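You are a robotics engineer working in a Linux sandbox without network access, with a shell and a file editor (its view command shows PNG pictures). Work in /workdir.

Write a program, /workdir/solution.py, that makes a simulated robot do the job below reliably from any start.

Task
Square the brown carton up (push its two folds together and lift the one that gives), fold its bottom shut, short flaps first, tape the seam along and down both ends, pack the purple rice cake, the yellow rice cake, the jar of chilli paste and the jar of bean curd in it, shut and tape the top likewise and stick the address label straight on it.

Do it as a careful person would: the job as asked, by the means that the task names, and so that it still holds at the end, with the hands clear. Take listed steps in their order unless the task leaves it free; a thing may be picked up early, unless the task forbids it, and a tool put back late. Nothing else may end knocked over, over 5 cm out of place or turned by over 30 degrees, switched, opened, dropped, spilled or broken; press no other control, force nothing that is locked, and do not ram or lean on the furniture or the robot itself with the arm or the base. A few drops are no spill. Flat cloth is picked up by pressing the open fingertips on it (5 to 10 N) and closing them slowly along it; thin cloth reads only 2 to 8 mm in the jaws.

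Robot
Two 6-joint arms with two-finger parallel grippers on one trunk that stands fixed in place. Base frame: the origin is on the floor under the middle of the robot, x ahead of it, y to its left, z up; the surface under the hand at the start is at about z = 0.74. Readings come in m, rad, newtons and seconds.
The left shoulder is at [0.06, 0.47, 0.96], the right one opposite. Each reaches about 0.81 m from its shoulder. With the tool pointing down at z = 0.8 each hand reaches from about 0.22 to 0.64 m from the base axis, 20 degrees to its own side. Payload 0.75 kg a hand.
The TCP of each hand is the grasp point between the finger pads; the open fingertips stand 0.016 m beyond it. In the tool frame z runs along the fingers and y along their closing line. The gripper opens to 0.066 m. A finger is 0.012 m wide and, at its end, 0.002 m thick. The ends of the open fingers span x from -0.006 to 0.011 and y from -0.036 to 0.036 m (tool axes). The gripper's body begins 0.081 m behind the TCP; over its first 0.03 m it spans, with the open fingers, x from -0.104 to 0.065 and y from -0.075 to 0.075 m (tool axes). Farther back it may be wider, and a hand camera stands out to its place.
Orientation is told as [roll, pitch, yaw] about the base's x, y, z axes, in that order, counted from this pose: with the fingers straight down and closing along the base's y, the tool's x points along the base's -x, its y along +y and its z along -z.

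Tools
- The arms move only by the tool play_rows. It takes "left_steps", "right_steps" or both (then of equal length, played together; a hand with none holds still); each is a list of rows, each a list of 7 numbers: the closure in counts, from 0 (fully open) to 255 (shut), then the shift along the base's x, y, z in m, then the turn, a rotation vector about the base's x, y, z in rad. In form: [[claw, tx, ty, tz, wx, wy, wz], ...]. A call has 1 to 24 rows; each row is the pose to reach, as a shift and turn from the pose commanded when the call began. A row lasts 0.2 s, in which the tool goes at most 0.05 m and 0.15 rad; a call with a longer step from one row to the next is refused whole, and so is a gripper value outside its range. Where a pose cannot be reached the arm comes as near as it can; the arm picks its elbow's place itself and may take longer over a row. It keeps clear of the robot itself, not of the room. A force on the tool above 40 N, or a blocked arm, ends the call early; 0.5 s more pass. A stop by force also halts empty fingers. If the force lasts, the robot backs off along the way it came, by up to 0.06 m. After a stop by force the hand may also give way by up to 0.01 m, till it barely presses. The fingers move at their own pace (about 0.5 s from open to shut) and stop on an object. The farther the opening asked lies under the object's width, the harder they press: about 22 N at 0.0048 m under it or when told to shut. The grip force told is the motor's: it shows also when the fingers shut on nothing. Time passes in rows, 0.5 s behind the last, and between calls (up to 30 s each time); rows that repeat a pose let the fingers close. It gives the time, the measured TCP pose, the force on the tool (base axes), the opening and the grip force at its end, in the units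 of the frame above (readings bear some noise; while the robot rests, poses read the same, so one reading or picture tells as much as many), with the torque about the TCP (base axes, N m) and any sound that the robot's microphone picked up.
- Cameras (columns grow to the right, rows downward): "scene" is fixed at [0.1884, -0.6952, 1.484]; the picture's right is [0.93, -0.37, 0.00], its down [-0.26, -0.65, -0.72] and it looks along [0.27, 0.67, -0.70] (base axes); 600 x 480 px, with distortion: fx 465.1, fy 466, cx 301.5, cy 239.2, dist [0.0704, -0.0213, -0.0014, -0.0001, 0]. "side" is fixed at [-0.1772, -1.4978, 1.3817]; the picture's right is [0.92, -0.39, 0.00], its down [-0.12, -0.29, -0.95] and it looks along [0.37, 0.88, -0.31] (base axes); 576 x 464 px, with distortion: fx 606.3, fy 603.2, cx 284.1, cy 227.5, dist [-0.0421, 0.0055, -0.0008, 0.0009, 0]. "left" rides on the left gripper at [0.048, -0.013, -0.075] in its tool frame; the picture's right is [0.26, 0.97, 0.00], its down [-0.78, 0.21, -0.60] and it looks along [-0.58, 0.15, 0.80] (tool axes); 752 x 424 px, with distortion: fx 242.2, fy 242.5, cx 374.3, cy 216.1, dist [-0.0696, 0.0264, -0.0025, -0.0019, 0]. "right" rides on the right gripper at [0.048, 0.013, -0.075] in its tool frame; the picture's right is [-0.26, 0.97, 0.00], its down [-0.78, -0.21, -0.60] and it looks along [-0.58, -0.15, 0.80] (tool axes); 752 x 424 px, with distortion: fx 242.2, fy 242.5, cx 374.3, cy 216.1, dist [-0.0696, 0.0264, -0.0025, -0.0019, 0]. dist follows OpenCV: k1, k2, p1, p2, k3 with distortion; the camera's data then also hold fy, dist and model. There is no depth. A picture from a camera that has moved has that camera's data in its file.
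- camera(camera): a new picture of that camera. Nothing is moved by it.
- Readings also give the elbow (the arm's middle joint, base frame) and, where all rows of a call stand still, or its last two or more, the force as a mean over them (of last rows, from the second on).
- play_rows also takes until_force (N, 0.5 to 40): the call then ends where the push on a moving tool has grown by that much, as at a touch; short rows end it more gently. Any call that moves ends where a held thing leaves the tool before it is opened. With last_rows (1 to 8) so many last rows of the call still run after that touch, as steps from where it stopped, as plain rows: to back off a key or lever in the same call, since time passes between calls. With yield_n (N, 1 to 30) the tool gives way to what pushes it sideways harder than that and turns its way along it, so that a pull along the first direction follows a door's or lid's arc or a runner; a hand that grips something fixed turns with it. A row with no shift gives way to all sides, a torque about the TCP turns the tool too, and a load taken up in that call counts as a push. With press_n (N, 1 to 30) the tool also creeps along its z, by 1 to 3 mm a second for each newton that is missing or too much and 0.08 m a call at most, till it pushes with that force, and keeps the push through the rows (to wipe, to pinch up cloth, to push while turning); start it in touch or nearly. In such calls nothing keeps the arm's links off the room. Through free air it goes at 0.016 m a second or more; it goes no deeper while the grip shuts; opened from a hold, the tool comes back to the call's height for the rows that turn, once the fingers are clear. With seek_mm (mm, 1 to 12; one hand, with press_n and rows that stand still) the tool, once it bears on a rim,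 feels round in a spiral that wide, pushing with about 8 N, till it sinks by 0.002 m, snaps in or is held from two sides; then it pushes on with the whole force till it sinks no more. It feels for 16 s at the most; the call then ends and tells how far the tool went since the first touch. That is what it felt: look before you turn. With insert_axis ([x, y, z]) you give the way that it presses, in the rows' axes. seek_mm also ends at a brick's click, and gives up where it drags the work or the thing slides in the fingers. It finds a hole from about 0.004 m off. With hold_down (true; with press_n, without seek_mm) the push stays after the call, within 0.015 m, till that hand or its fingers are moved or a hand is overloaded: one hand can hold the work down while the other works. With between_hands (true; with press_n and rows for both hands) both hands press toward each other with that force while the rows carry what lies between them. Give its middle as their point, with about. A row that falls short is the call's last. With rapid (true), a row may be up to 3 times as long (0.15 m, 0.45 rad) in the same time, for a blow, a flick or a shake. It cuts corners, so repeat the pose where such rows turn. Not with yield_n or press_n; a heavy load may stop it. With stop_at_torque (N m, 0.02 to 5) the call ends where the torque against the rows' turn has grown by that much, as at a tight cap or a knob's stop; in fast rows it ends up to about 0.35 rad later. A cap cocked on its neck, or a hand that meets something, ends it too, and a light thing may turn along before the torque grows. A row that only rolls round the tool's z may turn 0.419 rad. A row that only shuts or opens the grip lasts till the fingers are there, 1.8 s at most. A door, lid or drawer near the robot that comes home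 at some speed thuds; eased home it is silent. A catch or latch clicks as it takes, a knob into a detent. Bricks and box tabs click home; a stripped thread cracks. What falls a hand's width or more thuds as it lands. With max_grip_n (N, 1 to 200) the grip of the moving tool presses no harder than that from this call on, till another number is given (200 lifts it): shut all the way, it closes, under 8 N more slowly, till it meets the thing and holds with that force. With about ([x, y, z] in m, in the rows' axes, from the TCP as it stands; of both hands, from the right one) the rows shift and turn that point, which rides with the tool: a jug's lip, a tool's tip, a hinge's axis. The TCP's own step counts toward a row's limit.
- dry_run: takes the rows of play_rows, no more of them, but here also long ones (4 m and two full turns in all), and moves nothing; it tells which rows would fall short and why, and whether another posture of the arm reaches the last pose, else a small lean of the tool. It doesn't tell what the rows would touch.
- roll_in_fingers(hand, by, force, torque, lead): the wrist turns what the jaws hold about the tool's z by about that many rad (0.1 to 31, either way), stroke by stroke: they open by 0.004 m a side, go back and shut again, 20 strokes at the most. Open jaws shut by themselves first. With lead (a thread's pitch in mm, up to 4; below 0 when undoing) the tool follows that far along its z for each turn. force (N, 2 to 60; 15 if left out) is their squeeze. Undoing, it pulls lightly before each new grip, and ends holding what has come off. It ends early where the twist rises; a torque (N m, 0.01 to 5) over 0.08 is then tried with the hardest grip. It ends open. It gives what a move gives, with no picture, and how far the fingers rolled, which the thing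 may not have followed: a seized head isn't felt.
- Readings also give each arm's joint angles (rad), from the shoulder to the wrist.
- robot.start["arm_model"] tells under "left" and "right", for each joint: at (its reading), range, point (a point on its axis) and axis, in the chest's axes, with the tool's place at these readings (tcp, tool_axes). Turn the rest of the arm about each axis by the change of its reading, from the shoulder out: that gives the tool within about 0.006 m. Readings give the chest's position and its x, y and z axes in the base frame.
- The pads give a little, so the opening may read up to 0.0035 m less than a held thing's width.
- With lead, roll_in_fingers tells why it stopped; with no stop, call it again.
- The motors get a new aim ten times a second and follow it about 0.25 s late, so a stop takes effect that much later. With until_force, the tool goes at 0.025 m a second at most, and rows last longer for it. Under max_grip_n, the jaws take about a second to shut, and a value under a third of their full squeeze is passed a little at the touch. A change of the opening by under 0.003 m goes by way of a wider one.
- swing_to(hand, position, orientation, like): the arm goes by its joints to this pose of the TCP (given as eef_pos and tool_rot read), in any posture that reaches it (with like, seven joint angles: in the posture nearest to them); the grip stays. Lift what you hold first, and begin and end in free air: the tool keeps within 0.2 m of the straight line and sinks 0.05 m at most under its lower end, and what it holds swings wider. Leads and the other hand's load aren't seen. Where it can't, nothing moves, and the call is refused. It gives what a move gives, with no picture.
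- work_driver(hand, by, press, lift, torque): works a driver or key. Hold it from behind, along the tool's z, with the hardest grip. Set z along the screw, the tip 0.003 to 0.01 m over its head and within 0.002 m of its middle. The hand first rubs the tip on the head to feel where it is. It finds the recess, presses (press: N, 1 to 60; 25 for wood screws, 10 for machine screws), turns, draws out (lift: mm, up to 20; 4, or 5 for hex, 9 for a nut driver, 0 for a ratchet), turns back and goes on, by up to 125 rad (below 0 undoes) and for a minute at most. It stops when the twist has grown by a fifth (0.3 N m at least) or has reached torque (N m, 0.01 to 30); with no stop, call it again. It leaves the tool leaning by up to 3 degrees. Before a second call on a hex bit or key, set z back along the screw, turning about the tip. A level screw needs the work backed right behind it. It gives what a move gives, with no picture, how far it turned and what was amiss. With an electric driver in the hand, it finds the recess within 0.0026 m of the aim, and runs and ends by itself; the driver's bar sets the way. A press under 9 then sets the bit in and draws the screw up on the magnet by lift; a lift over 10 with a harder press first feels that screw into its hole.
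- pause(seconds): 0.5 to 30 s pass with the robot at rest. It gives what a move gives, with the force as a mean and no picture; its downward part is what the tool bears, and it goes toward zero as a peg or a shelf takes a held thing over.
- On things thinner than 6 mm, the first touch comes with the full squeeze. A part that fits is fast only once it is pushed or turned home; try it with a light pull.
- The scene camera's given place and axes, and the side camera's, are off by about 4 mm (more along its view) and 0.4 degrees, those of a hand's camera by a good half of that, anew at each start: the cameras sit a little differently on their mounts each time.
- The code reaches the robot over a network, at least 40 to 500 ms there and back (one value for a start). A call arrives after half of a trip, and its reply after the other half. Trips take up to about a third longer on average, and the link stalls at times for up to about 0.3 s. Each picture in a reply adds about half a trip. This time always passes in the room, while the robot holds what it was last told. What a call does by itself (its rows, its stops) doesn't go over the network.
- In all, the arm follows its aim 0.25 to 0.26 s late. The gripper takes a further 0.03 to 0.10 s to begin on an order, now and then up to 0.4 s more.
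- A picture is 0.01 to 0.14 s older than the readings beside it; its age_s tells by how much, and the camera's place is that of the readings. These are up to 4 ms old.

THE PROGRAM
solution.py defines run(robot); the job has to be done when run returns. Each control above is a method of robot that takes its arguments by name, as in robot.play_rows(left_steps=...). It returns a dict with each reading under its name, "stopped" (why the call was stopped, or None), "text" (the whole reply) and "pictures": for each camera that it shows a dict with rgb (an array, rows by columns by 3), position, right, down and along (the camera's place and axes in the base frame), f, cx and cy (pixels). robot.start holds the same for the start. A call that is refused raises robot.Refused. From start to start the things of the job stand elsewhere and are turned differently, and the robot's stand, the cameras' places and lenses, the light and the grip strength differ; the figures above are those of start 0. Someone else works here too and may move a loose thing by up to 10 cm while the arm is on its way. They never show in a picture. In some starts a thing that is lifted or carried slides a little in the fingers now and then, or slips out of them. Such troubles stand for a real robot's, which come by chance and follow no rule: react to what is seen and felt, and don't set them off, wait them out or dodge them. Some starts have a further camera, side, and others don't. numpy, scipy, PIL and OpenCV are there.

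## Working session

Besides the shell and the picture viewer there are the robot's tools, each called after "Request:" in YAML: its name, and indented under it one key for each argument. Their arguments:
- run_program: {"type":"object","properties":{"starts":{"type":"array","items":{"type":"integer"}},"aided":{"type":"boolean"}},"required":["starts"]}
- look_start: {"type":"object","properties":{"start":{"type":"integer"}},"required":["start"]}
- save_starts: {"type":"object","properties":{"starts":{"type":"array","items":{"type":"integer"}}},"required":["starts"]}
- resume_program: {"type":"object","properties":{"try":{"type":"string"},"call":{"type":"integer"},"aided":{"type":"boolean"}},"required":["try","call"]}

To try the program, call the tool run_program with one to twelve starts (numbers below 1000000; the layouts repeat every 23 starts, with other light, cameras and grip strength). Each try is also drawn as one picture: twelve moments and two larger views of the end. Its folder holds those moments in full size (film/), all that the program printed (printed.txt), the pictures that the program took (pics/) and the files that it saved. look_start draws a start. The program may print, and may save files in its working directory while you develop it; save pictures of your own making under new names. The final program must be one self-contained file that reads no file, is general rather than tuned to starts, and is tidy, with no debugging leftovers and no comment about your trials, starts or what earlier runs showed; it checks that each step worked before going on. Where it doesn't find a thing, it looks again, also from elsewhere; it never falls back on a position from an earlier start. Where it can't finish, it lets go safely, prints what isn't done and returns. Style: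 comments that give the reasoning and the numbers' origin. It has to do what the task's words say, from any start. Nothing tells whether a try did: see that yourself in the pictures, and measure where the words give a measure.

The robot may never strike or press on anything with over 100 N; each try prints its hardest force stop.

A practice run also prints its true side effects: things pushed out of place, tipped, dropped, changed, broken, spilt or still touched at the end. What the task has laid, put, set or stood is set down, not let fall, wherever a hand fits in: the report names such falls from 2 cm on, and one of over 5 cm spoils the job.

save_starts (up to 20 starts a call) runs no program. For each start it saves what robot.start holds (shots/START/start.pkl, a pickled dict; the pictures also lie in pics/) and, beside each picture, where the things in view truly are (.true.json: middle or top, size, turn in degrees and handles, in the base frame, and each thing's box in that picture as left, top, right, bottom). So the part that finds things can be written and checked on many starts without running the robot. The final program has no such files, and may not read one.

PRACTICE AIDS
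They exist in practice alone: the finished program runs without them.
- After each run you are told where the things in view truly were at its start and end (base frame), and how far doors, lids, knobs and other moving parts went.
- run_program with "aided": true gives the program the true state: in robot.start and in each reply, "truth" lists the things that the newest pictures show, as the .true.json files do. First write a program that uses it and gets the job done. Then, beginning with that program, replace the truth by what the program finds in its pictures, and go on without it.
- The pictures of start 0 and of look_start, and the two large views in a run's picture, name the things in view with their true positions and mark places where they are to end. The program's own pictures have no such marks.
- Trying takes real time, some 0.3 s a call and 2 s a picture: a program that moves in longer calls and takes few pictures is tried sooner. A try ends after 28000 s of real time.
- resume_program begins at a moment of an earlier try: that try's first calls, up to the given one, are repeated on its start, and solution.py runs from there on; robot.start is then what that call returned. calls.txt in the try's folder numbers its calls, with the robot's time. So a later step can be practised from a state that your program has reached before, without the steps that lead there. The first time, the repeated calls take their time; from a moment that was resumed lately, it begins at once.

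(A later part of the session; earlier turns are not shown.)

View /workdir/pics/t.png

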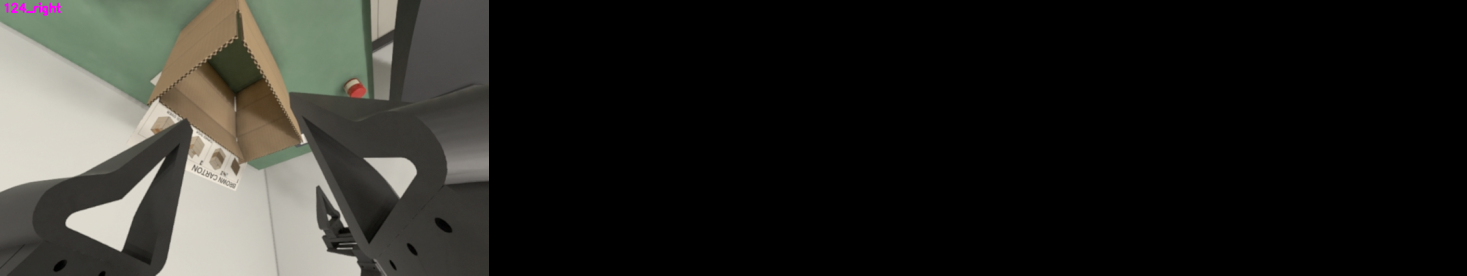

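```bash
cd /workdir; python3 dev/show.py 097_89; python3 dev/show.py 097_89 109 110 111 122 123 124 -s 0.8 >/dev/null; sed -n 86,100p runs/097_start89/trace.txt | cut -c1-150;  sed -n 205,276p src/square.py
```

```text
000s 000l 000r 000_side 002l 003r 006l 007r 008s 011l 031s 032l 033r 035s 036l 037r 070s 071l 072r 101s 102l 103r 118s 119l 120r 122s 123l 124r 134s 135l 136r 148s 149l 150r 157s 158l 159r 166s 167l 168r 175s 176l 177r 184s 185l 186r 193s 194l 195r
 149 #91 stand_on_its_top:1685 l p393,42,1036 e3,2,6 F-2,4,2 w3.7 | r p390,-200,1032 e0,0,2 F-4,-3,-1 w3.0
 150 #92 stand_on_its_top:1687 r p390,-200,1031 e0,-1,1 F-5,-3,-2 w3.5
 152 #93 stand_on_its_top:1689 l p393,41,1018 e3,1,12 F2,-2,2 w5.6 | r p388,-200,1017 e-2,1,11 F1,2,8 w4.5
 154 #94 stand_on_its_top:1690 l p391,42,1017 e1,2,11 F1,-1,2 w29.8 | r p389,-201,1013 e-1,-1,7 F0,0,1 w29.4
 155 #95 stand_on_its_top:1691 l p376,40,1053 e1,0,-1 F0,1,-1 w29.7 | r p409,-202,1052 e1,-2,-1 F1,-1,-2 w29.4
 158 #96 stand_back:1131 l p390,-80,938 e0,0,1 F1,0,-2 w65.8 | r p392,-81,936 e2,-1,-1 F1,2,3 w65.7
 158 #99 carton fit_carton:1165 [ 0.541 -0.109] [-94.  -1.  -2.  -2.  -1.  -7.] 432/0.82
 158 done standing it on its top @99
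 163 #100 stand_back:1131 l p544,-107,917 e3,2,0 F-4,4,-3 w65.8 | r p541,-111,914 e0,-2,-3 F-4,-1,-2 w65.7
 163 #103 carton fit_carton:1165 [ 0.545 -0.108] [-95.  -1.   1.  -4.  -1. -12.] 431/0.83
 166 #104 drag_by_flap:1783 r p456,-131,1061 e0,0,0 F-4,-4,-3 w39.7
 167 #105 drag_by_flap:1784 r p456,-131,999 e-1,0,-2 F1,0,1 w39.7
 168 #106 drag_by_flap:1784 r p457,-133,1001 e0,-1,0 F-4,-3,-2 w39.7
 170 #107 drag_by_flap:1785 r p458,-131,1001 e2,0,0 F0,0,0 w2.8
 174 #108 drag_by_flap:1786 r p381,-115,1002 e1,-1,1 F-2,-3,-2 w2.6
            take_hold(w)
            overbend(w)
            continue
        if w.tube:
            w.note(w.flat, w.tube[0].moved(u=WIDTH / 2))
            w.room.drop("carton")
            w.tube = None
        slide_flat(w)
        try:
            part_the_layers(w, next(rises))
        except Failed:
            w.withdraw()
            see_flat(w)
            continue
        w.note(w.flat, None)
        open_up(w)
    raise Failed("the carton does not stay square")


def push_tube_away(w):
    """Push the carton on its side away from the arms' plate, with both hands' fingertips at the edge of its upper flap."""
    start = w.tube[0]
    end = Place(w.plan.squared.centre[0], start.centre[1], -90)

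    def behind(place, back=0.0, up=0.0):
        return {arm: Way(place.at(-arm.side * 0.08, -FLAT[1] / 2 - 0.004 - back, WIDTH - 0.01 + up),
                         frame(lean(place.u * arm.side, 15), -place.v), FINGERTIP, gap=0.0) for arm in w.arms}

    w.travel(behind(start, 0.015, 0.05))
    w.go([behind(start, 0.015), behind(start), behind(start.toward(end, 0.5)), behind(end), behind(end, 0.015), behind(end, 0.015, 0.05)], step=0.008)
    w.tube = end, w.tube[1]
    see_tube(w)


def stand_on_its_top(w):
    """Lift the carton by both short bottom flaps; it swings down and is set on its top flaps."""
    end, grip = w.plan.standing, -0.119

    def pinch(place, v, height, turned=0.0, gap=None, back=0.0):
        """The left wrist can follow less than half of the carton's turn."""
        return {arm: Way(place.at(-arm.side * LENGTH / 2, v, height) - R[:, 2] * back, R, gap=gap)
                for arm, part in zip(w.arms, (0.44, 1)) for R in [turn(place.u, -turned * part) @ frame(lean(place.v, 48), -place.v)]}

    for _ in range(3):
        # The hands' cameras stand out 0.095 m behind the pinch and have to stay in front of the arms' plate;
        # so the fingers also come in high.
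        if min(way.p[0] for way in pinch(w.tube[0], grip, 0).values()) < SLAB[:, 0].max() + 0.1:
            push_tube_away(w)
        place, angle = w.tube
        start = place.moved(u=0.1 / np.tan(np.radians(angle)))
        w.travel(pinch(start, -0.14, 0.2, 0, 0.05, 0.04))
        w.go([pinch(start, grip, 0.126, back=0.045), pinch(start, grip, 0.126), pinch(start, grip, 0.095)], within=0.002)
        # The right hand turns the carton; the left grip is so light that its flap turns between the pads.
        w.move(pinch(start, grip, 0.095, gap=0.0), hold=5, max_grip_n=2)
        w.grip(w.right, 0.0, max_grip_n=15)
        # The turn keeps just behind what the rise allows, so the far end skims the table.
        w.move([pinch(start.toward(end, t), grip * (1 - t), height, turned) for t, height, turned in
                ((0.1, 0.15, 10), (0.3, 0.22, 28), (0.6, 0.27, 52), (0.85, 0.29, 70), (1, 0.29, 84))], step=0.02)
        w.grip(w.right, 0.0, max_grip_n=2)
        standing = HEIGHT / 2 + FLAP + 0.0055 - grip
        w.move(pinch(end, 0, standing, 84), step=0.01)
        w.move(pinch(end, 0, standing, 84, 0.03), hold=2, max_grip_n=200)
        w.go(pinch(end, 0, standing, 70, back=0.05))
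        w.carton = Carton(end, UPSIDE_DOWN)
        w.expect()
        views = w.stand_back(w.carton.at())
        try:
            w.see_carton(views)
            return
        except Failed:
            see_tube(w, views)
    raise Failed("the carton could not be stood on its top")
```

View /workdir/pics/t.png

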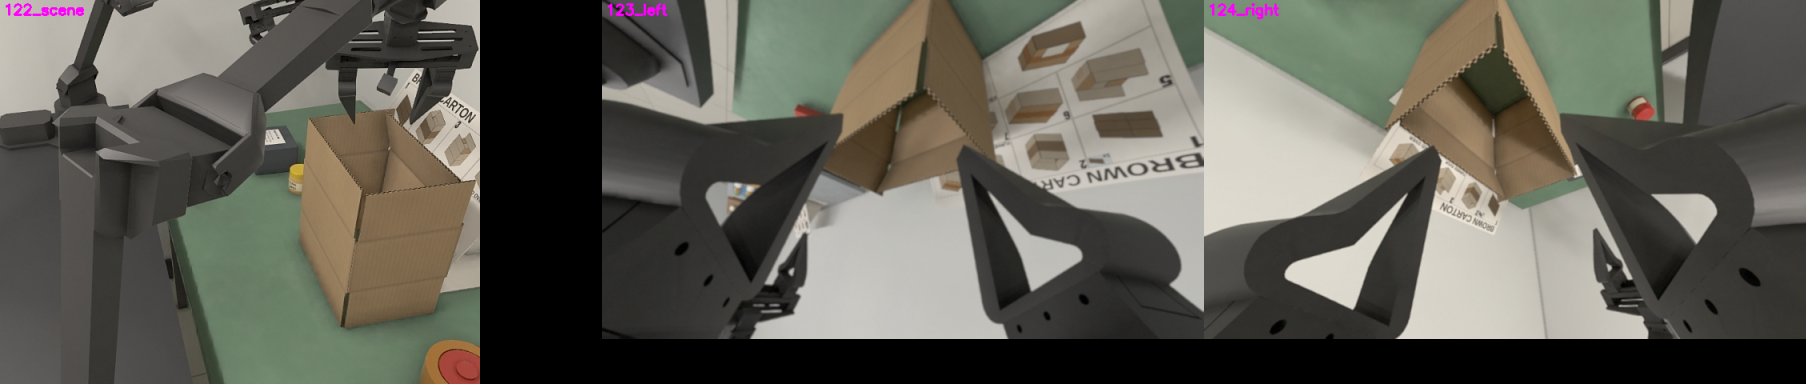

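```bash
cd /workdir; python3 dev/show.py 097_89 134 135 136 -s 0.8 >/dev/null; cp pics/t.png pics/t1.png; grep -h -A8 "spread_long_flaps:1813" runs/097_start94/trace.txt | head -9| cut -c1-150; grep -o "brown carton [a-z]* bottom flap turns[^;]*" runs/097_start94/printed.txt; ls runs/097_start89/film
```

```text
 266 #145 spread_long_flaps:1813 l p391,-27,1047 e-2,-1,0 F-3,6,-2 w60.2 | r p327,-113,1055 e2,-1,0 F0,-3,-1 w0.2
 268 #146 spread_long_flaps:1814 l p393,-25,1032 e0,0,0 F-4,5,-2 w60.2 | r p327,-112,1038 e2,0,-2 F2,3,1 w0.2
 274 #148 spread_long_flaps:1815 l p448,44,972 e-3,-4,4 F0,-4,6 w59.6 | r p279,-166,972 e-1,3,5 F3,5,4 w0.2
 276 #149 spread_long_flaps:1816 l p436,29,1036 e0,1,-6 F0,1,-2 w60.0 | r p296,-149,1042 e0,1,0 F0,0,0 w0.2
 282 #150 stand_back:1131 l p399,-81,914 e2,4,-3 F1,-4,1 w66.1 | r p396,-85,919 e-1,0,2 F1,1,0 w65.7
 282 #153 carton fit_carton:1165 [ 0.363 -0.093] [-64.  -6.  -4.   0. -15. -34.] 540/0.87
 300 #154 drag_by_flap:1783 r p269,-172,1056 e-2,-1,-1 F2,2,1 w39.4
 301 #155 drag_by_flap:1784 r p284,-166,998 e-1,-1,-1 F0,0,1 w39.4
 302 #156 drag_by_flap:1784 r p286,-166,996 e1,-1,-2 F-1,-2,-1 w39.4
00_0s.png
01_23s.png
02_48s.png
03_68s.png
04_88s.png
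05_111s.png
06_149s.png
07_174s.png
08_205s.png
09_240s.png
10_275s.png
11_309s.png
```

View /workdir/pics/t1.png

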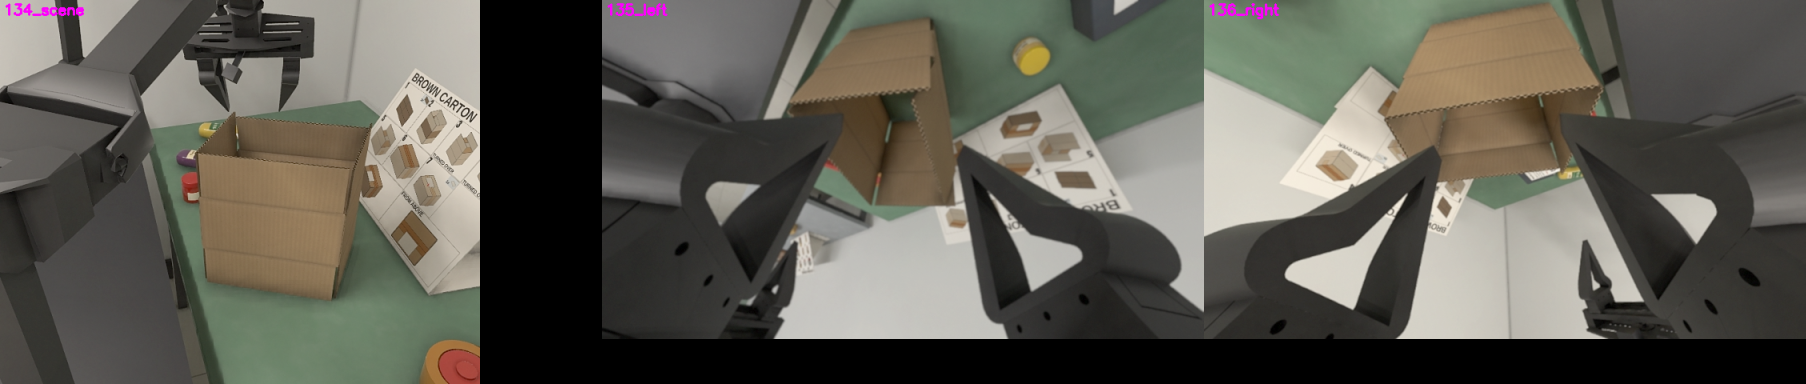

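```bash
cd /workdir; grep -h -B24 -m1 "spread_long_flaps:1813" runs/097_start94/trace.txt | cut -c1-150; for r in runs/09[167]_*; do echo -n "${r:5} "; grep -m1 -B1 -E "done (standing|stand)" $r/trace.txt | head -1 | grep -o "\[.*" | cut -c1-75 | tr -d '\n'; echo -n " -> "; grep -m1 -B8 "spread_long_flaps" $r/trace.txt | grep -E " carton (fit|\[)" | tail -1 | grep -o "\[.*" | cut -c1-60 | tr -d '\n'; echo; done
```

```text
 209 #113 stand_back:1131 l p391,-95,934 e1,0,-3 F2,-4,4 w65.7 | r p390,-97,937 e0,-2,0 F2,2,2 w66.2
 209 #116 carton fit_carton:1165 [ 0.452 -0.093] [-90.  -4.  -3.   2.   1.  19.] 484/0.74
 209 done standing it on its top @116
 214 #117 stand_back:1131 l p451,-92,915 e-1,2,-2 F-1,0,0 w65.7 | r p453,-96,913 e1,-2,-4 F-2,-1,-1 w66.2
 214 #120 carton fit_carton:1165 [ 0.452 -0.092] [-90.  -4.  -3.   2.   1.  19.] 503/0.78
 218 #121 drag_by_flap:1783 r p368,-122,1060 e-1,1,-1 F-3,-3,-2 w40.1
 220 #122 drag_by_flap:1784 r p368,-122,997 e0,1,-4 F3,3,0 w40.1
 221 #123 drag_by_flap:1784 r p367,-124,999 e-1,-2,-2 F0,0,-2 w40.1
 222 #124 drag_by_flap:1784 r p369,-121,1004 e1,1,3 F-1,0,-1 w40.1
 223 #125 drag_by_flap:1784 r p369,-122,1004 e1,0,3 F2,1,1 w40.1
 224 #126 drag_by_flap:1785 r p368,-123,1003 e0,0,2 F2,2,3 w2.6
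 229 #127 drag_by_flap:1786 r p362,-171,1004 e2,-1,3 F2,2,2 w2.6
 230 #128 drag_by_flap:1787 r p361,-171,1003 e1,-1,2 F3,3,1 w40.5
 232 #129 drag_by_flap:1788 r p361,-171,1062 e0,-2,1 F-2,-2,-1 w40.5
 236 #130 stand_back:1131 l p391,-82,914 e3,3,-3 F0,-1,0 w65.7 | r p386,-82,917 e-2,3,0 F2,2,2 w65.8
 236 #133 carton fit_carton:1165 [ 0.416 -0.101] [-39.  10.  -3.  -4.   2.  21.] 585/0.89
 244 #134 drag_by_flap:1783 r p389,-183,1059 e1,-1,-2 F3,2,1 w40.1
 246 #135 drag_by_flap:1784 r p387,-186,1001 e0,-2,0 F1,1,0 w40.1
 247 #136 drag_by_flap:1785 r p387,-185,1001 e0,-1,0 F0,0,3 w2.5
 250 #137 drag_by_flap:1786 r p365,-172,1001 e2,-2,0 F4,2,1 w2.5
 252 #138 drag_by_flap:1787 r p362,-170,1001 e-1,0,0 F3,3,2 w40.4
 253 #139 drag_by_flap:1788 r p363,-168,1061 e-1,0,0 F-3,-2,-2 w40.4
 257 #140 stand_back:1131 l p390,-83,917 e2,2,0 F2,-3,2 w65.7 | r p386,-84,916 e-2,1,-1 F2,1,2 w66.0
 257 #143 carton fit_carton:1165 [ 0.397 -0.085] [-38.  12.  -3.  -2.   2.  21.] 587/0.94
 266 #145 spread_long_flaps:1813 l p391,-27,1047 e-2,-1,0 F-3,6,-2 w60.2 | r p327,-113,1055 e2,-1,0 F0,-3,-1 w0.2
091_start56 [ 0.398 -0.08 ] [-90.  -1.  -2.  -1.   0.   0.] 575/0.95 true u7 v-4 yaw0 t -> [ 0.407 -0.021] [-32.   9.  -2.  -7.  -1.   1.] 519/0.88 tru
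091_start57 [ 0.414 -0.075] [-90.  -2.   1.  -2.   0.  -0.] 595/0.89 true u15 v-9 yaw0  -> [ 0.41  -0.022] [-33.   9.  -1.  -3.  -1.   0.] 541/0.83 tru
091_start58 [ 0.409 -0.081] [-91.  -2.  -2.   0.   0.  -1.] 562/0.91 true u6 v-2 yaw-1  -> [ 0.411 -0.023] [-33.   7.  -3.  -0.  -0.   0.] 533/0.87 tru
091_start59 [ 0.394 -0.08 ] [-94.  -6.  -0.  -1.   1.   1.] 518/0.83 true u19 v-1 yaw-1 -> [ 0.403 -0.023] [-31.  18.  -1.  -1.   2.   3.] 464/0.86 tru
091_start60 [ 0.406 -0.077] [-93.   1.   2.  -4.   1.  -1.] 549/0.90 true u1 v-2 yaw1 t -> [ 0.411 -0.031] [-32.  10.   1.  -4.  -1.   0.] 514/0.81 tru
091_start61 [ 0.404 -0.079] [-91.  -2.   0.  -0.   0.  -0.] 549/0.87 true u12 v-4 yaw0  -> [ 0.408 -0.02 ] [-32.  12.  -0.  -1.  -1.   1.] 521/0.91 tru
091_start62 [ 0.398 -0.08 ] [-91.   1.  -2.  -0.  -1.   0.] 555/0.86 true u-2 v-2 yaw-1 -> [ 0.413 -0.026] [-33.   6.  -3.  -0.  -2.   1.] 534/0.90 tru
091_start64 [ 0.412 -0.076] [-93.  -3.   1.  -2.   1.  -2.] 613/0.94 true u11 v0 yaw-1  -> [ 0.408 -0.024] [-33.   9.   0.  -2.  -2.   1.] 485/0.89 tru
091_start66 [ 0.543 -0.108] [-94.  -0.  -1.  -2.   1. -26.] 479/0.83 true u2 v0 yaw0 ti -> [ 0.398 -0.024] [-31.  11.  -3.  -3.  -0.  18.] 512/0.85 tru
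091_start69 [ 0.403 -0.079] [-92.  -1.  -1.  -0.  -1.  -0.] 572/0.90 true u8 v-6 yaw0 t -> [ 0.409 -0.019] [-31.  13.  -1.  -2.  -0.   1.] 445/0.87 tru
091_start70 [ 0.419 -0.073] [-90.   4.   2.  -3.  -0.   0.] 569/0.87 true u-1 v-4 yaw0  -> [ 0.414 -0.017] [-31.   6.  -0.  -1.  -3.   1.] 580/0.96 tru
091_start75 [ 0.399 -0.074] [-93.  -1.   0.  -1.   0.  -0.] 499/0.90 true u6 v-6 yaw-0  -> [ 0.413 -0.023] [-33.   9.  -0.  -1.  -2.  -0.] 440/0.86 tru
096_start60 [ 0.41  -0.079] [-88.   3.   2.  -3.   2.  -1.] 567/0.90 true u-1 v-1 yaw0  -> [ 0.407 -0.029] [-32.   8.   1.  -3.  -1.  -1.] 501/0.81 tru
096_start63 [ 0.449 -0.079] [-91.  -2.   2.   0.  -1.   0.] 561/0.85 true u9 v-4 yaw0 t -> [ 0.4  -0.02] [-31.  12.   1.   0.  -2.   2.] 486/0.86 true 
096_start65 [ 0.409 -0.077] [-91.   2.   1.  -2.   1.  -0.] 621/0.93 true u-1 v0 yaw-0  -> [ 0.413 -0.013] [-31.   6.   0.  -2.  -1.   2.] 569/0.88 tru
096_start67 [ 0.392 -0.075] [-91.   1.  -1.  -1.   0.   0.] 585/0.88 true u8 v-4 yaw-1  -> [ 0.414 -0.023] [-32.  10.  -2.  -2.   1.   3.] 582/0.88 tru
096_start68 [ 0.416 -0.074] [-92.  -2.   0.  -1.   1.  -0.] 515/0.94 true u10 v-1 yaw1  -> [ 0.413 -0.01 ] [-31.   4.   0.  -0.  -3.   2.] 516/0.88 tru
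096_start71 [ 0.414 -0.108] [-94.  -4.  -0.  -3.  -1.   1.] 528/0.85 true u12 v-1 yaw-1 -> [ 0.392 -0.095] [-38.  12.  -2.  -3.  -0.   2.] 532/0.88 tru
096_start72 [ 0.396 -0.06 ] [-94.   4.  -1.  -4.   2.  10.] 641/0.91 true u0 v-4 yaw0 t -> [ 0.406 -0.024] [-33.  14.  -1.  -4.  -1.  12.] 519/0.86 tru
096_start73 [ 0.395 -0.075] [-93.  -0.   3.  -1.   1.  -1.] 520/0.86 true u6 v0 yaw-1 t -> [ 0.414 -0.022] [-33.   7.   0.  -0.  -0.   1.] 540/0.87 tru
096_start74 [ 0.4  -0.07] [-95.  -6.   2.  -2.   1.  -1.] 531/0.85 true u22 v-5 yaw0 ti -> [ 0.407 -0.013] [-32.   8.   1.  -2.  -3.   1.] 459/0.89 tru
096_start76 [ 0.4   -0.074] [-86.   3.   1.  -3.   1.  -1.] 598/0.91 true u0 v1 yaw-1 t -> [ 0.414 -0.024] [-33.   5.   0.  -3.  -2.   0.] 497/0.82 tru
096_start77 [ 0.45  -0.076] [-95.   5.   1.  -4.  -1.   0.] 604/0.92 true u-4 v-2 yaw-0 -> [ 0.408 -0.015] [-32.   6.   1.  -3.  -2.   1.] 494/0.92 tru
096_start78 [ 0.406 -0.082] [-93.  -3.  -1.   0.   2.  -0.] 579/0.94 true u6 v-5 yaw-0  -> [ 0.409 -0.022] [-32.   9.  -2.   0.   1.   1.] 551/0.89 tru
097_start79 [ 0.408 -0.085] [-93.  -4.  -1.   0.   1.   0.] 489/0.93 -> [ 0.405 -0.028] [-32.  11.  -2.  -6.  -1.   1.] 485/0.83
097_start80 [ 0.408 -0.083] [-92.  -3.  -1.   1.  -0.   1.] 528/0.93 -> [ 0.408 -0.025] [-32.  11.  -2.   0.  -1.   0.] 524/0.90
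097_start81 [ 0.4   -0.081] [-91.  -3.  -1.   0.  -0.  -1.] 562/0.92 -> [ 0.407 -0.024] [-32.   9.  -3.   0.  -0.   0.] 561/0.91
097_start82 [ 0.399 -0.078] [-94.  -7.  -1.  -2.   1.   0.] 566/0.85 -> [ 0.408 -0.028] [-31.  17.  -1.  -2.   2.   4.] 514/0.89
097_start83 [ 0.424 -0.073] [-90.   5.   1.  -4.   2.  -2.] 610/0.92 -> [ 0.406 -0.023] [-31.   6.   1.  -5.  -0.  -1.] 502/0.80
097_start84 [ 0.394 -0.076] [-92.  -2.   0.  -2.   0.  -1.] 549/0.91 -> [ 0.405 -0.022] [-32.  11.   0.  -1.  -2.   1.] 576/0.93
097_start85 [ 0.392 -0.079] [-91.   1.  -1.  -1.   0.  -0.] 590/0.86 -> [ 0.413 -0.03 ] [-35.   5.  -4.  -0.  -1.   1.] 601/0.90
097_start86 [ 0.408 -0.077] [-92.  -2.   1.  -4.   1.  -1.] 612/0.92 -> [ 0.414 -0.028] [-30.   8.  -1.  -4.  -0.  -0.] 583/0.84
097_start87 [ 0.413 -0.077] [-93.  -3.   0.  -2.  -0.  -1.] 621/0.94 -> [ 0.409 -0.018] [-31.   3.   0.  -1.  -3.   0.] 524/0.84
097_start88 [ 0.391 -0.078] [-90.  -0.  -1.   0.   1.  -2.] 614/0.89 -> [ 0.414 -0.027] [-32.   6.  -0.   0.  -1.   0.] 604/0.91
097_start89 [ 0.541 -0.109] [-94.  -1.  -2.  -2.  -1.  -7.] 432/0.82 -> [ 0.411 -0.03 ] [-29.  10.  -4.  -3.  -1.  14.] 520/0.83
097_start94 [ 0.452 -0.093] [-90.  -4.  -3.   2.   1.  19.] 484/0.74 -> [ 0.397 -0.085] [-38.  12.  -3.  -2.   2.  21.] 587/0.94
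```

```bash
cd /workdir; cat src/label.py; grep -n -A60 "done taping the top" runs/097_start83/trace.txt | cut -c1-150 | head -70
```

```text
from tape import *

# ---------------------------------------------------------------- the label


def pinching(along, pitch):
    """The left fingers one above the other, pointing along a level direction and so many degrees down."""
    return frame(lean(along, 90 - pitch), -np.cross(Z, along))


def way_to_the_label(w):
    """Way points to the label's free end, and from there upward; and by how much the hand stands askew to it.

    Near the arms' plate the hand has to be steeper, and askew where the forearm would have to make a half turn."""
    place, best = w.feeder.place, (-np.inf,)
    # The end overhangs by 0.023 m. A pinch that has missed it fell short, so each further one goes deeper.
    depth = 0.019 + 0.006 * (w.pinches % 3)
    for askew, pitch in itertools.product(range(0, 31, 5), range(20, 56, 5)):
        ways = [Way(place.at(depth - LABEL[0] / 2 - back, 0, FEEDER[2] + 0.001 + up),
                    pinching(turn(Z, askew) @ place.u, np.interp(up, [0.02, 0.14], [pitch, 21])), FINGERTIP, gap=0.03)
                for back, up in ((0.03, 0.05), (0.026, 0), (0, 0), (0.005, 0.02), (0.02, 0.05), (0.03, 0.1), (0.04, 0.16))]
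        clear = w.room.room_for(w.left, ways, [w.feeder.name])
        if clear > -0.01:
            postures = np.array([w.left.posture(way) for way in ways])
            if postures[:, 3].max() < 0 and np.abs(np.diff(postures, axis=0)).max() < 0.7:
                best = max(best, (min(clear, 0.012) - 0.0007 * askew - 0.0005 * abs(pitch - 30), askew, ways), key=lambda entry: entry[0])
    if len(best) == 1:
        raise Failed("the label is out of reach")
    _, askew, ways = best
    return ways[:3], [way.moved(gap=0.0) for way in ways[3:]], askew


def take_label(w):
    """Pinch the end that overhangs the feeder and peel the label up. Returns how far the hand is askew to it."""
    left, feeder = w.left, w.feeder
    for _ in range(4):
        planned = feeder.place
        w.travel({left: w.gaze(left, planned.at(z=FEEDER[2]), planned.u, 15, 0.13)})
        if not w.find(feeder, [w.view("left", left)], 0.05, left):
            w.find_again(feeder, left)
        elif feeder.place.near(planned, 0.035, 20):
            break
    (above, before, pinch), peel, askew = way_to_the_label(w)
    w.travel({left: above})
    w.go({left: before}, within=0.002)
    w.go({left: pinch}, within=0.002)
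    w.grip(left, 0.0)
    w.pinches += 1
    w.move({left: peel}, step=0.009)
    return askew


def see_label(w, shape, spread, views):
    """Fit the label against the shut carton; None if it does not show."""
    return w.fit_on_carton(views, shape, spread, lambda parts, _: outlines_of(views, parts, (LIGHT,), behind=(BROWN, ORANGE, GREEN), slack=0.02, least=300))


def stick_label(w):
    """Lay the hanging label along the middle of the left long flap, far end first, and press it on."""
    carton, (left, right) = w.carton, w.arms
    askew = take_label(w)
    u, v, aside = carton.place.u, carton.place.v, 0.036
    twist, shift = np.eye(3), 0.0

    def holding(x, z, gap=None):
        """Higher up the hand is flatter, which keeps its last joint within range."""
        R = twist @ pinching(carton.place.u, np.interp(z, [0.04, 0.09], [30, 21]))
        return Way(carton.at(x, aside + shift, z + 0.001) + R @ FINGERTIP, R @ turn(Y, -askew), FINGERTIP, gap=gap)

    def hanging(place, du, dv, dz, yaw, roll, *droops):
        """The label bends at its thirds; beyond the fingers it droops from their 21 degrees to about 46."""
        axes = place.axes @ turn(Z, yaw) @ turn(X, roll)
        spine = np.cumsum([np.zeros(3)] + [lean(X, 90 - pitch) * LABEL[0] / 3 for pitch in vec(21, 40, 46) + (0, *droops)], axis=0)
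        return [place.at(du - 0.027, aside + dv, carton.rim + dz + 0.0925) + np.vstack([spine + Y * side * LABEL[1] / 2 for side in (-1, 1)]) @ axes.T]

    def lying(place, du, dv, yaw):
        return [place.moved(du, aside + dv, yaw).box(LABEL, z=carton.rim + BOARD / 2)]

    def pressing(x, z, force=0.0, y=0.0):
        return Way(carton.at(x, aside + y, z + 0.001), frame(lean(v, 15), -v), HEEL, -Z * force, 0.03)

    def press(x):
        w.go({right: [pressing(x, 0.03), pressing(x, 0.01)]})
        w.move({right: pressing(x, 0, 8)}, step=0.005, hold=2)

    w.travel({left: holding(-0.023, 0.11)}, pace=0.6)
    w.go({left: holding(-0.023, 0.09)}, within=0.002)
    seen = False
    for toward in (0.8, 0.5, 0.8):
        w.travel({right: w.gaze(right, carton.at(0.01, 0.02, 0.03), v - u * toward, 20, 0.13)})
        error = see_label(w, hanging, (0.008, 0.01, 0.008, 6, 4, 8, 8), w.look(right))
        if error is not None:
            seen, shift, twist = True, shift - error[1], turn(u, -error[4]) @ turn(Z, -error[3]) @ twist
            w.go({left: holding(-0.023, 0.09)}, within=0.002)
            if abs(error[1]) < 0.003 and abs(error[3]) < 2:
                break
    if not seen:
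        raise Failed("the label is not in the fingers")
    w.travel({right: pressing(0.04, 0.09, y=-0.04)})
    w.go({left: [holding(x, z) for x, z in ((-0.025, 0.069), (-0.033, 0.056), (-0.042, 0.04), (-0.048, 0.018))]}, step=0.006)
    press(0.035)
    w.grip(left, 0.015)
    w.move({left: holding(-0.085, 0.025)}, step=0.006)
    w.go({left: holding(-0.12, 0.09)})
    for x in (0, -0.03):
        w.go({right: right.goal.moved(Z * 0.02, push=Z * 0)})
        press(x)
    w.go({right: [pressing(-0.03, 0.03), pressing(-0.03, 0.09, y=-0.03)]})
    laid = see_label(w, lying, (0.02, 0.01, 8), w.stand_back(carton.at()))
    w.rest(left, right)
    if laid is None:
        raise Failed("the label does not show on the carton")
494:1064 done taping the top @549
495-1070 #550 take_label:2449 l p569,188,816 e0,2,1 F-4,3,0 w66.1
496-1070 #551 find label feeder [ 0.557  0.172 27.164] 156/0.87 feeder_shape
497-1081 #553 take_label:2455 l p497,141,865 e1,1,-1 F1,-1,1 w30.0
498-1082 #554 take_label:2456 l p507,145,826 e7,2,10 F0,2,12 w29.1
499-1083 #555 take_label:2456 l p507,144,825 e7,2,9 F3,0,17 w28.8
500-1084 #556 take_label:2456 l p507,144,825 e7,2,9 F6,0,18 w28.8
501-1085 #557 take_label:2456 l p507,144,825 e7,2,9 F11,-5,17 w28.9
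502-1086 #558 take_label:2457 l p514,142,824 e-9,-12,8 F-9,8,19 w28.9
503-1086 (take_label:2457) the left hand is held up on its way
504-1087 #559 withdraw:826 l p507,136,838 e0,0,0 F6,0,5 w28.9
505-1089 #560 withdraw:826 l p475,111,918 e-13,-4,-20 F0,0,-2 w29.8
506-1090 #561 withdraw:826 r p514,-159,983 e2,0,0 F-2,-2,0 w65.8
507-1093 #562 withdraw:826 r p510,-182,1087 e-2,1,1 F-6,-2,-2 w65.8
508-1103 #564 take_label:2449 l p553,173,809 e-4,1,-6 F2,-2,0 w66.0
509-1103 #565 find label feeder [ 0.556  0.172 27.828] 205/0.86 feeder_shape
510-1115 #567 take_label:2455 l p496,142,865 e0,2,-1 F0,-1,1 w29.9
511-1116 #568 take_label:2456 l p505,144,828 e6,2,12 F-1,3,11 w29.1
512-1117 #569 take_label:2456 l p505,144,826 e6,2,10 F-2,5,18 w28.1
513-1118 #570 take_label:2456 l p505,144,826 e6,2,10 F-2,6,21 w27.7
514-1118 #571 take_label:2456 l p505,144,826 e5,2,10 F-1,10,18 w27.7
515-1119 #572 take_label:2457 l p515,143,824 e-8,-12,8 F-9,7,18 w29.0
516-1120 #573 take_label:2457 l p516,142,824 e-6,-12,8 F-9,5,18 w29.4
517-1121 #574 take_label:2457 l p517,142,824 e-5,-12,8 F-8,-1,21 w30.2
518-1122 #575 take_label:2457 l p518,143,824 e-5,-12,8 F-9,-1,21 w30.2
519-1123 #576 take_label:2458 l p518,143,825 e-5,-11,9 F-9,-2,20 w0.0
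520-1128 #577 take_label:2460 l p496,146,964 e9,10,-12 F1,-1,-2 w0.0
521-1132 #578 stick_label:2497 l p437,46,956 e0,1,-4 F1,-3,-2 w0.0
522-1133 #579 stick_label:2498 l p437,46,939 e0,1,-1 F0,-1,0 w0.0
523-1135 #580 stick_label:2501 r p440,25,885 e-2,3,0 F-5,-3,-2 w65.8
524-1135 #582 on carton see_label:2466 None
525-1137 #583 stick_label:2501 r p441,22,881 e-1,0,-4 F4,5,0 w65.8
526-1137 #585 on carton see_label:2466 None
527-1139 #586 stick_label:2501 r p442,21,884 e0,-1,-1 F-4,-3,-1 w65.8
528-1139 #588 on carton see_label:2466 None
529-1139 (stick_label:2509) the label is not in the fingers
530-1141 #589 withdraw:826 l p421,52,940 e-1,1,-2 F0,1,1 w30.0
531-1143 #590 withdraw:826 l p378,67,1019 e1,0,-1 F0,0,-2 w30.0
532-1144 #591 withdraw:826 r p434,-36,1002 e0,0,0 F-4,-4,-1 w65.8
533-1147 #592 withdraw:826 r p435,-53,1105 e0,0,-4 F3,4,3 w65.8
534-1157 #594 take_label:2449 l p556,173,816 e0,1,1 F-4,3,0 w65.9
535-1157 #595 find label feeder [ 0.557  0.17  27.065] 203/0.88 feeder_shape
536-1167 #597 take_label:2455 l p502,144,866 e0,2,0 F0,0,1 w30.4
537-1168 #598 take_label:2456 l p508,144,826 e2,1,10 F-2,3,14 w28.9
538-1169 #599 take_label:2456 l p508,144,825 e3,0,9 F-4,5,19 w28.6
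539-1170 #600 take_label:2456 l p508,144,825 e3,0,9 F-6,8,20 w28.7
540-1171 #601 take_label:2456 l p508,144,825 e3,0,9 F-6,8,19 w28.7
541-1172 #602 take_label:2457 l p521,138,824 e-8,-18,8 F-8,4,14 w29.6
542-1172 (take_label:2457) the left hand is held up on its way
543-1173 #603 withdraw:826 l p515,131,837 e1,-1,0 F-1,4,3 w29.5
544-1176 #604 withdraw:826 l p490,107,921 e-4,-5,-17 F1,0,-2 w30.2
545-1177 #605 withdraw:826 r p435,-54,1107 e0,0,-1 F5,4,3 w65.8
546-1179 #606 withdraw:826 r p432,-75,1209 e1,1,-5 F2,1,0 w65.8
547-1190 #608 take_label:2449 l p555,172,809 e-2,2,-6 F3,-3,0 w65.9
548-1190 #609 find label feeder [ 0.557  0.17  27.303] 205/0.87 feeder_shape
549-1200 #611 take_label:2455 l p502,144,865 e0,3,-1 F-1,2,1 w30.1
550-1201 #612 take_label:2456 l p509,145,826 e4,1,10 F-3,2,14 w29.0
551-1202 #613 take_label:2456 l p509,144,825 e4,1,9 F1,2,17 w29.1
552-1203 #614 take_label:2456 l p509,144,825 e4,1,9 F-4,6,15 w29.0
553-1204 #615 take_label:2456 l p509,144,825 e4,1,9 F-1,4,20 w29.0
554-1205 #616 take_label:2457 l p521,139,825 e-8,-17,9 F-9,5,18 w29.3
```

```bash
cd /workdir; grep -E " carton fit|done|on carton" runs/097_start83/trace.txt | awk '$1>640 && $1<1070' | cut -c1-130; sed -n 80,88p runs/097_start89/trace.txt | cut -c1-150; grep -E "stand_on_its" runs/091_start66/trace.txt | cut -c1-150;  grep -E "stand_on_its" runs/097_start84/trace.txt | cut -c1-150; sed -n 140,262p src/fold.py
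```

```text
 650 #342 carton fit_carton:1165 [ 0.403 -0.02 ] [-29.  -2.  -1.  -2.  -2.  -0.] 537/0.86
 650 done turning it over @342
 674 #353 carton fit_carton:1165 [0.431 0.01 ] [-38.  -1.  -2.  -1. -34. -10.] 575/0.91
 794 #412 carton fit_carton:1165 [0.427 0.011] [-38.  -1.  -2.  -1. -34. -11.] 650/0.88
 794 done packing @412
 798 #416 carton fit_carton:1165 [0.428 0.01 ] [-38.  -1.  -2.  -1. -34. -10.] 597/0.87
 863 done folding the top @441
 868 #445 carton fit_carton:1165 [0.424 0.012] [-35.  -1.  90.  90.  52.  54.] 701/0.95
 868 #445 carton fit_carton:1165 [0.425 0.013] [-35.  -1.  90.  90.  51.  54.] 708/0.96
 919 #470 on carton align:2228 [ 0.002 -0.004  0.008  0.004  0.009  0.005]
 954 #494 on carton align:2228 [-0.006 -0.006 -0.002 -0.043  0.018  0.021]
1060 #545 carton fit_carton:1165 [0.422 0.012] [-36.  -1.  90.  90.  88.  91.] 545/0.94
1060 #545 carton fit_carton:1165 [0.422 0.011] [-36.  -1.  90.  90.  88.  91.] 542/1.00
1064 done taping the top @549
 131 done squaring the carton up @85
 136 #86 stand_on_its_top:1679 l p260,-34,965 e-1,-1,-1 F0,-1,1 w49.5 | r p278,-272,966 e0,0,0 F0,2,0 w50.4
 138 #87 stand_on_its_top:1680 l p311,-29,836 e-1,1,1 F0,0,1 w49.5 | r p328,-270,832 e-1,-1,-3 F1,0,2 w50.4
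 138 #88 stand_on_its_top:1680 r p330,-269,835 e1,0,0 F2,1,-1 w50.4
 143 #89 stand_on_its_top:1682 l p311,-28,832 e-1,2,-3 F-1,-1,2 w3.7 | r p330,-270,836 e1,-1,1 F1,1,0 w4.3
 144 #90 stand_on_its_top:1683 r p330,-271,836 e1,-2,1 F0,0,0 w3.6
 149 #91 stand_on_its_top:1685 l p393,42,1036 e3,2,6 F-2,4,2 w3.7 | r p390,-200,1032 e0,0,2 F-4,-3,-1 w3.0
 150 #92 stand_on_its_top:1687 r p390,-200,1031 e0,-1,1 F-5,-3,-2 w3.5
 152 #93 stand_on_its_top:1689 l p393,41,1018 e3,1,12 F2,-2,2 w5.6 | r p388,-200,1017 e-2,1,11 F1,2,8 w4.5
 148 #90 stand_on_its_top:255 l p264.4,-38.3,963.1 e0,0,-4 F0,-1,1 w50 | r p287.5,-278.3,965.9 e-1,-1,-1 F1,2,0 w50
 150 #91 stand_on_its_top:256 l p313.7,-33.7,835.9 e-1,0,1 F0,0,0 w50 | r p338.3,-273.1,830.5 e0,-1,-4 F0,1,1 w50
 151 #92 stand_on_its_top:256 r p337.7,-273.6,834.7 e-1,-1,0 F0,1,-2 w50
 156 #93 stand_on_its_top:258 l p313.8,-32.3,831.9 e-1,1,-3 F-1,1,1 w3 | r p337.5,-273.8,834.9 e-1,-1,0 F1,2,-1 w5
 158 #94 stand_on_its_top:259 r p338.0,-274.1,835.4 e-1,-2,0 F1,2,1 w3
 163 #95 stand_on_its_top:261 l p393.2,41.5,1035.5 e3,2,6 F-2,4,1 w3 | r p389.6,-199.3,1034.1 e0,1,4 F-5,-3,-2 w3
 164 #96 stand_on_its_top:263 r p388.9,-198.9,1034.3 e-1,1,4 F-4,-2,-2 w3
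 166 #97 stand_on_its_top:265 l p391.9,40.3,1015.9 e2,0,10 F4,-2,3 w6 | r p386.1,-198.2,1020.2 e-4,2,14 F0,1,11 w5
 167 #98 stand_on_its_top:266 l p390.5,41.6,1011.9 e1,2,6 F1,-2,0 w30 | r p387.8,-199.9,1015.2 e-2,0,9 F1,0,1 w30
 169 #99 stand_on_its_top:267 l p375.6,39.9,1050.6 e0,0,-3 F2,-2,-1 w30 | r p407.9,-199.2,1053.1 e-1,1,1 F0,-1,-1 w30
 198 #110 stand_on_its_top:1679 l p262,-1,966 e-1,-1,-1 F0,-3,0 w50.0 | r p268,-241,966 e1,-1,0 F1,2,0 w49.6
 201 #111 stand_on_its_top:1680 l p313,3,834 e-1,2,-1 F1,-1,1 w50.0 | r p316,-240,834 e-2,-1,-1 F0,0,1 w49.6
 202 #112 stand_on_its_top:1680 l p314,2,832 e0,1,-3 F1,-2,-1 w50.0 | r p318,-239,835 e0,0,0 F-2,-2,1 w49.6
 203 #113 stand_on_its_top:1680 l p314,1,835 e0,0,0 F0,0,-1 w50.0
 208 #114 stand_on_its_top:1682 l p316,2,838 e2,1,3 F0,1,0 w3.4 | r p320,-239,836 e2,0,1 F-1,-2,0 w3.3
 209 #115 stand_on_its_top:1683 r p320,-239,836 e2,0,1 F-1,-2,0 w2.8
 214 #116 stand_on_its_top:1685 l p392,42,1033 e2,2,3 F-3,5,-2 w3.7 | r p393,-204,1029 e3,-4,-1 F-4,-4,-2 w2.7
 215 #117 stand_on_its_top:1687 r p393,-204,1029 e3,-4,-1 F-2,-2,-2 w3.6
 217 #118 stand_on_its_top:1689 l p394,41,1010 e4,1,4 F3,-4,4 w3.6 | r p393,-205,1001 e3,-5,-5 F5,3,1 w3.7
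 219 #119 stand_on_its_top:1690 l p394,42,1010 e4,2,4 F-1,2,-1 w29.7 | r p393,-205,1001 e3,-5,-5 F3,1,0 w30.6
 220 #120 stand_on_its_top:1691 l p377,39,1055 e1,-1,1 F1,1,-2 w29.7 | r p413,-204,1051 e4,-4,-1 F2,1,0 w30.6
    carton = w.carton

    def short_flaps(angle, force=0.0):
        return {arm: on_short_flap(carton, carton.place.u * arm.side, angle, force, flipped=True) for arm in w.arms}

    if min(carton.short) < 35:
        start_short_flaps(w)
    w.travel({arm: way.moved(Z * 0.03, gap=way.gap) for arm, way in short_flaps(-10).items()})
    w.go(short_flaps(-10), within=0.003)
    for angles in ((10, 30, 40, 50, 60, 70), (80, 90, 100, 110, 120), (130, 140), (150, 157)):
        w.go([short_flaps(angle, 3) for angle in angles], step=0.02)
        bent = max(np.linalg.norm(arm.behind()) for arm in w.arms) < 0.014
        if not bent:
            break
    w.robot.pause(seconds=7 if bent else 0.5)
    w.move([short_flaps(angle) for angle in range(angles[-1], min(angles[-1] - 1, 59), -10)], step=0.02)
    w.go({arm: arm.goal.moved(Z * 0.08) for arm in w.arms})
    return bent


def fold_bottom(w):
    for _ in range(4):
        w.see_carton()
        if max(w.carton.long) > -7:
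            spread_long_flaps(w)
        drag_by_flap(w, w.plan.standing, 0.025, 10)
        if bend_short_flaps(w):
            break
    else:
        raise Failed("the short flaps do not go down")
    w.expect(short=(90, 90))
    w.see_carton()
    drag_by_flap(w, w.plan.taping)
    fold_long_flaps(w, *w.arms)
    leave_long_flaps(w)


def fold_top(w):
    """The goods leave room to overbend only the near short flap; the right hand holds the far one down.

    It stands astride the right long flap, so its outer finger also keeps the carton from sliding."""
    carton, (left, right) = w.carton, w.arms
    w.see_carton()
    u = carton.place.u
    astride = turn(u, 20) @ frame(lean(-u, 40), -Z)

    def short_flaps(angle, force=0.0):
        """On its way down the outer finger keeps 0.015 m from the wall, and the hand's body outside the long flap's end."""
        finger = vec(np.interp(angle, [30, 70], [-0.006, 0.008]), -FULL_OPENING / 2, 0.016)
        radius = min(0.062, inside / cos_sin(max(angle, 1))[1])
        return {left: on_short_flap(carton, u, angle, force),
                right: on_flap(carton, -u, angle, radius, astride, finger, force * 0.062 / radius,
                               FULL_OPENING, np.interp(angle, [40, 90], [-0.062, -0.041]))}

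    inside = 0.044
    w.travel({arm: way.moved(Z * 0.04, gap=way.gap) for arm, way in short_flaps(-20).items()})
    w.go(short_flaps(-20), within=0.003)
    w.move([short_flaps(angle, 2) for angle in range(0, 41, 10)], step=0.02)
    for inside in (0.044, 0.034, 0.026):
        w.go([short_flaps(angle, 3) for angle in (50, 60, 70, 80, 90, 98, 106)], step=0.02)
        if right.behind()[2] > -0.018:
            break
        w.go([short_flaps(angle, 2) for angle in (70, 45)], step=0.02)
    else:
        raise Failed("the far short flap does not go down")
    w.move({right: right.goal.moved(carton.place.v * 0.011)}, step=0.005)
    # The cakes stop the near flap at about 146 degrees.
    w.move({left: [on_short_flap(carton, u, angle, 3) for angle in range(105, 156, 10)]}, step=0.02)
    w.robot.pause(seconds=10)
    w.move({left: [on_short_flap(carton, u, angle) for angle in range(135, 59, -15)]}, step=0.02)
    w.expect(short=(90, 90))
    fold_long_flaps(w, left)
    leaving = right.goal.moved(push=Z * 0)
    w.go({right: [leaving.moved(carton.place.axes @ offset) for offset in (vec(0.02, -0.02, 0.02), vec(0.07, -0.04, 0.06))]})
    w.expect(long=(carton.long[0], 90))
    fold_long_flaps(w, right)
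    leave_long_flaps(w)


def roll_over(w, start, on_end=False):
    """Clamp the carton between the open left fingers, which roll it over, and the right fingertips as a pivot.

    That takes half a turn; or a quarter, if it stands on its end."""
    left, right = w.arms
    # The clamp sits at the carton's centre of weight, this far from its bottom.
    depth = 0.085
    start, height = (start.moved(u=depth - UPSIDE_DOWN / 2), LENGTH / 2) if on_end else (start, UPSIDE_DOWN - depth)

    def clamp(t, force=9.0, out=0.0, up=0.0):
        (c, s), roll = ((1, 0), 25 - 90 * t) if on_end else (cos_sin(180 * t), -20 - 180 * t)
        place = start.toward(w.plan.packing, t)
        # Half-way, with the left hand level, the carton is swung to where that wrist is not stretched.
        v = place.moved(yaw=(-10 - place.yaw) * s).v
        at = place.at(z=np.interp(t, [0, 1], [height, depth]) + up)
        half = WIDTH / 2 + 0.002 + out
        return {left: Way(at + v * (half + 0.007 * abs(cos_sin(42 * c)[1])), turn(v, roll) @ frame(lean(-v, 90 - 42 * c), Z),
                          (0.002, 0, 0.016), -v * force, FULL_OPENING),
                right: Way(at - v * half, frame(lean(turn(Z, 20) @ v, 60), Z), (0.008, 0, 0.016), v * force, 0.0)}

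    w.travel(clamp(0, 0, 0.04, 0.1))
    w.go(clamp(0, 0, 0.015), within=0.002)
    w.move(clamp(0), step=0.005)
    w.expect(place=w.plan.packing, rim=UPRIGHT, short=(0, 0), long=(0, 0))
    w.move([clamp(t, up=0.045 + 0.07 * abs(cos_sin(180 * t)[1]) ** 0.5) for t in (0, 0.05, *np.arange(1, 11) / 10)], step=0.015)
    w.move(clamp(1, up=-0.002), step=0.008)
    w.go([clamp(1, 0, 0.02), clamp(1, 0, 0.04, 0.04)])


def turn_over(w):
    carton = w.carton
    if carton.rim == UPSIDE_DOWN:
        roll_over(w, carton.place)
    for _ in range(3):
        w.room.put("carton", carton.shape(*carton.values) + on_end_shape(carton.place))
        views = w.stand_back(carton.at(z=0.02))
        upright = w.best_fit(views, carton.shape, [carton.values], (0.02, 0.02, 5, 3, 8, 8, 8, 8))
        on_end = w.best_fit(views, lambda *values: on_end_shape(Place(*values)), [carton.place.values], (0.02, 0.02, 5))
        if on_end.agreement < upright.agreement + 0.03:
            break
        w.room.put("carton", on_end.parts)
        roll_over(w, Place(*on_end.values), on_end=True)
    w.see_carton(views)
    drag_by_flap(w, w.plan.packing)
```

```bash
cd /workdir; python3 - <<'E'
from PIL import Image
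import glob
fs=['runs/097_start89/film/05_111s.png','runs/097_start89/film/06_149s.png',sorted(glob.glob('runs/097_start83/film/*'))[-2],'runs/097_start89/pics/119_left.png']
ims=[Image.open(f).convert('RGB') for f in fs]; print([i.size for i in ims])
W=sum(i.size[0] for i in ims[:3]); s=Image.new('RGB',(W,ims[0].size[1])); x=0
for i in ims[:3]: s.paste(i,(x,0)); x+=i.size[0]
s.save('pics/t.png')
E
```

```text
[(640, 400), (640, 400), (640, 400), (752, 424)]
```

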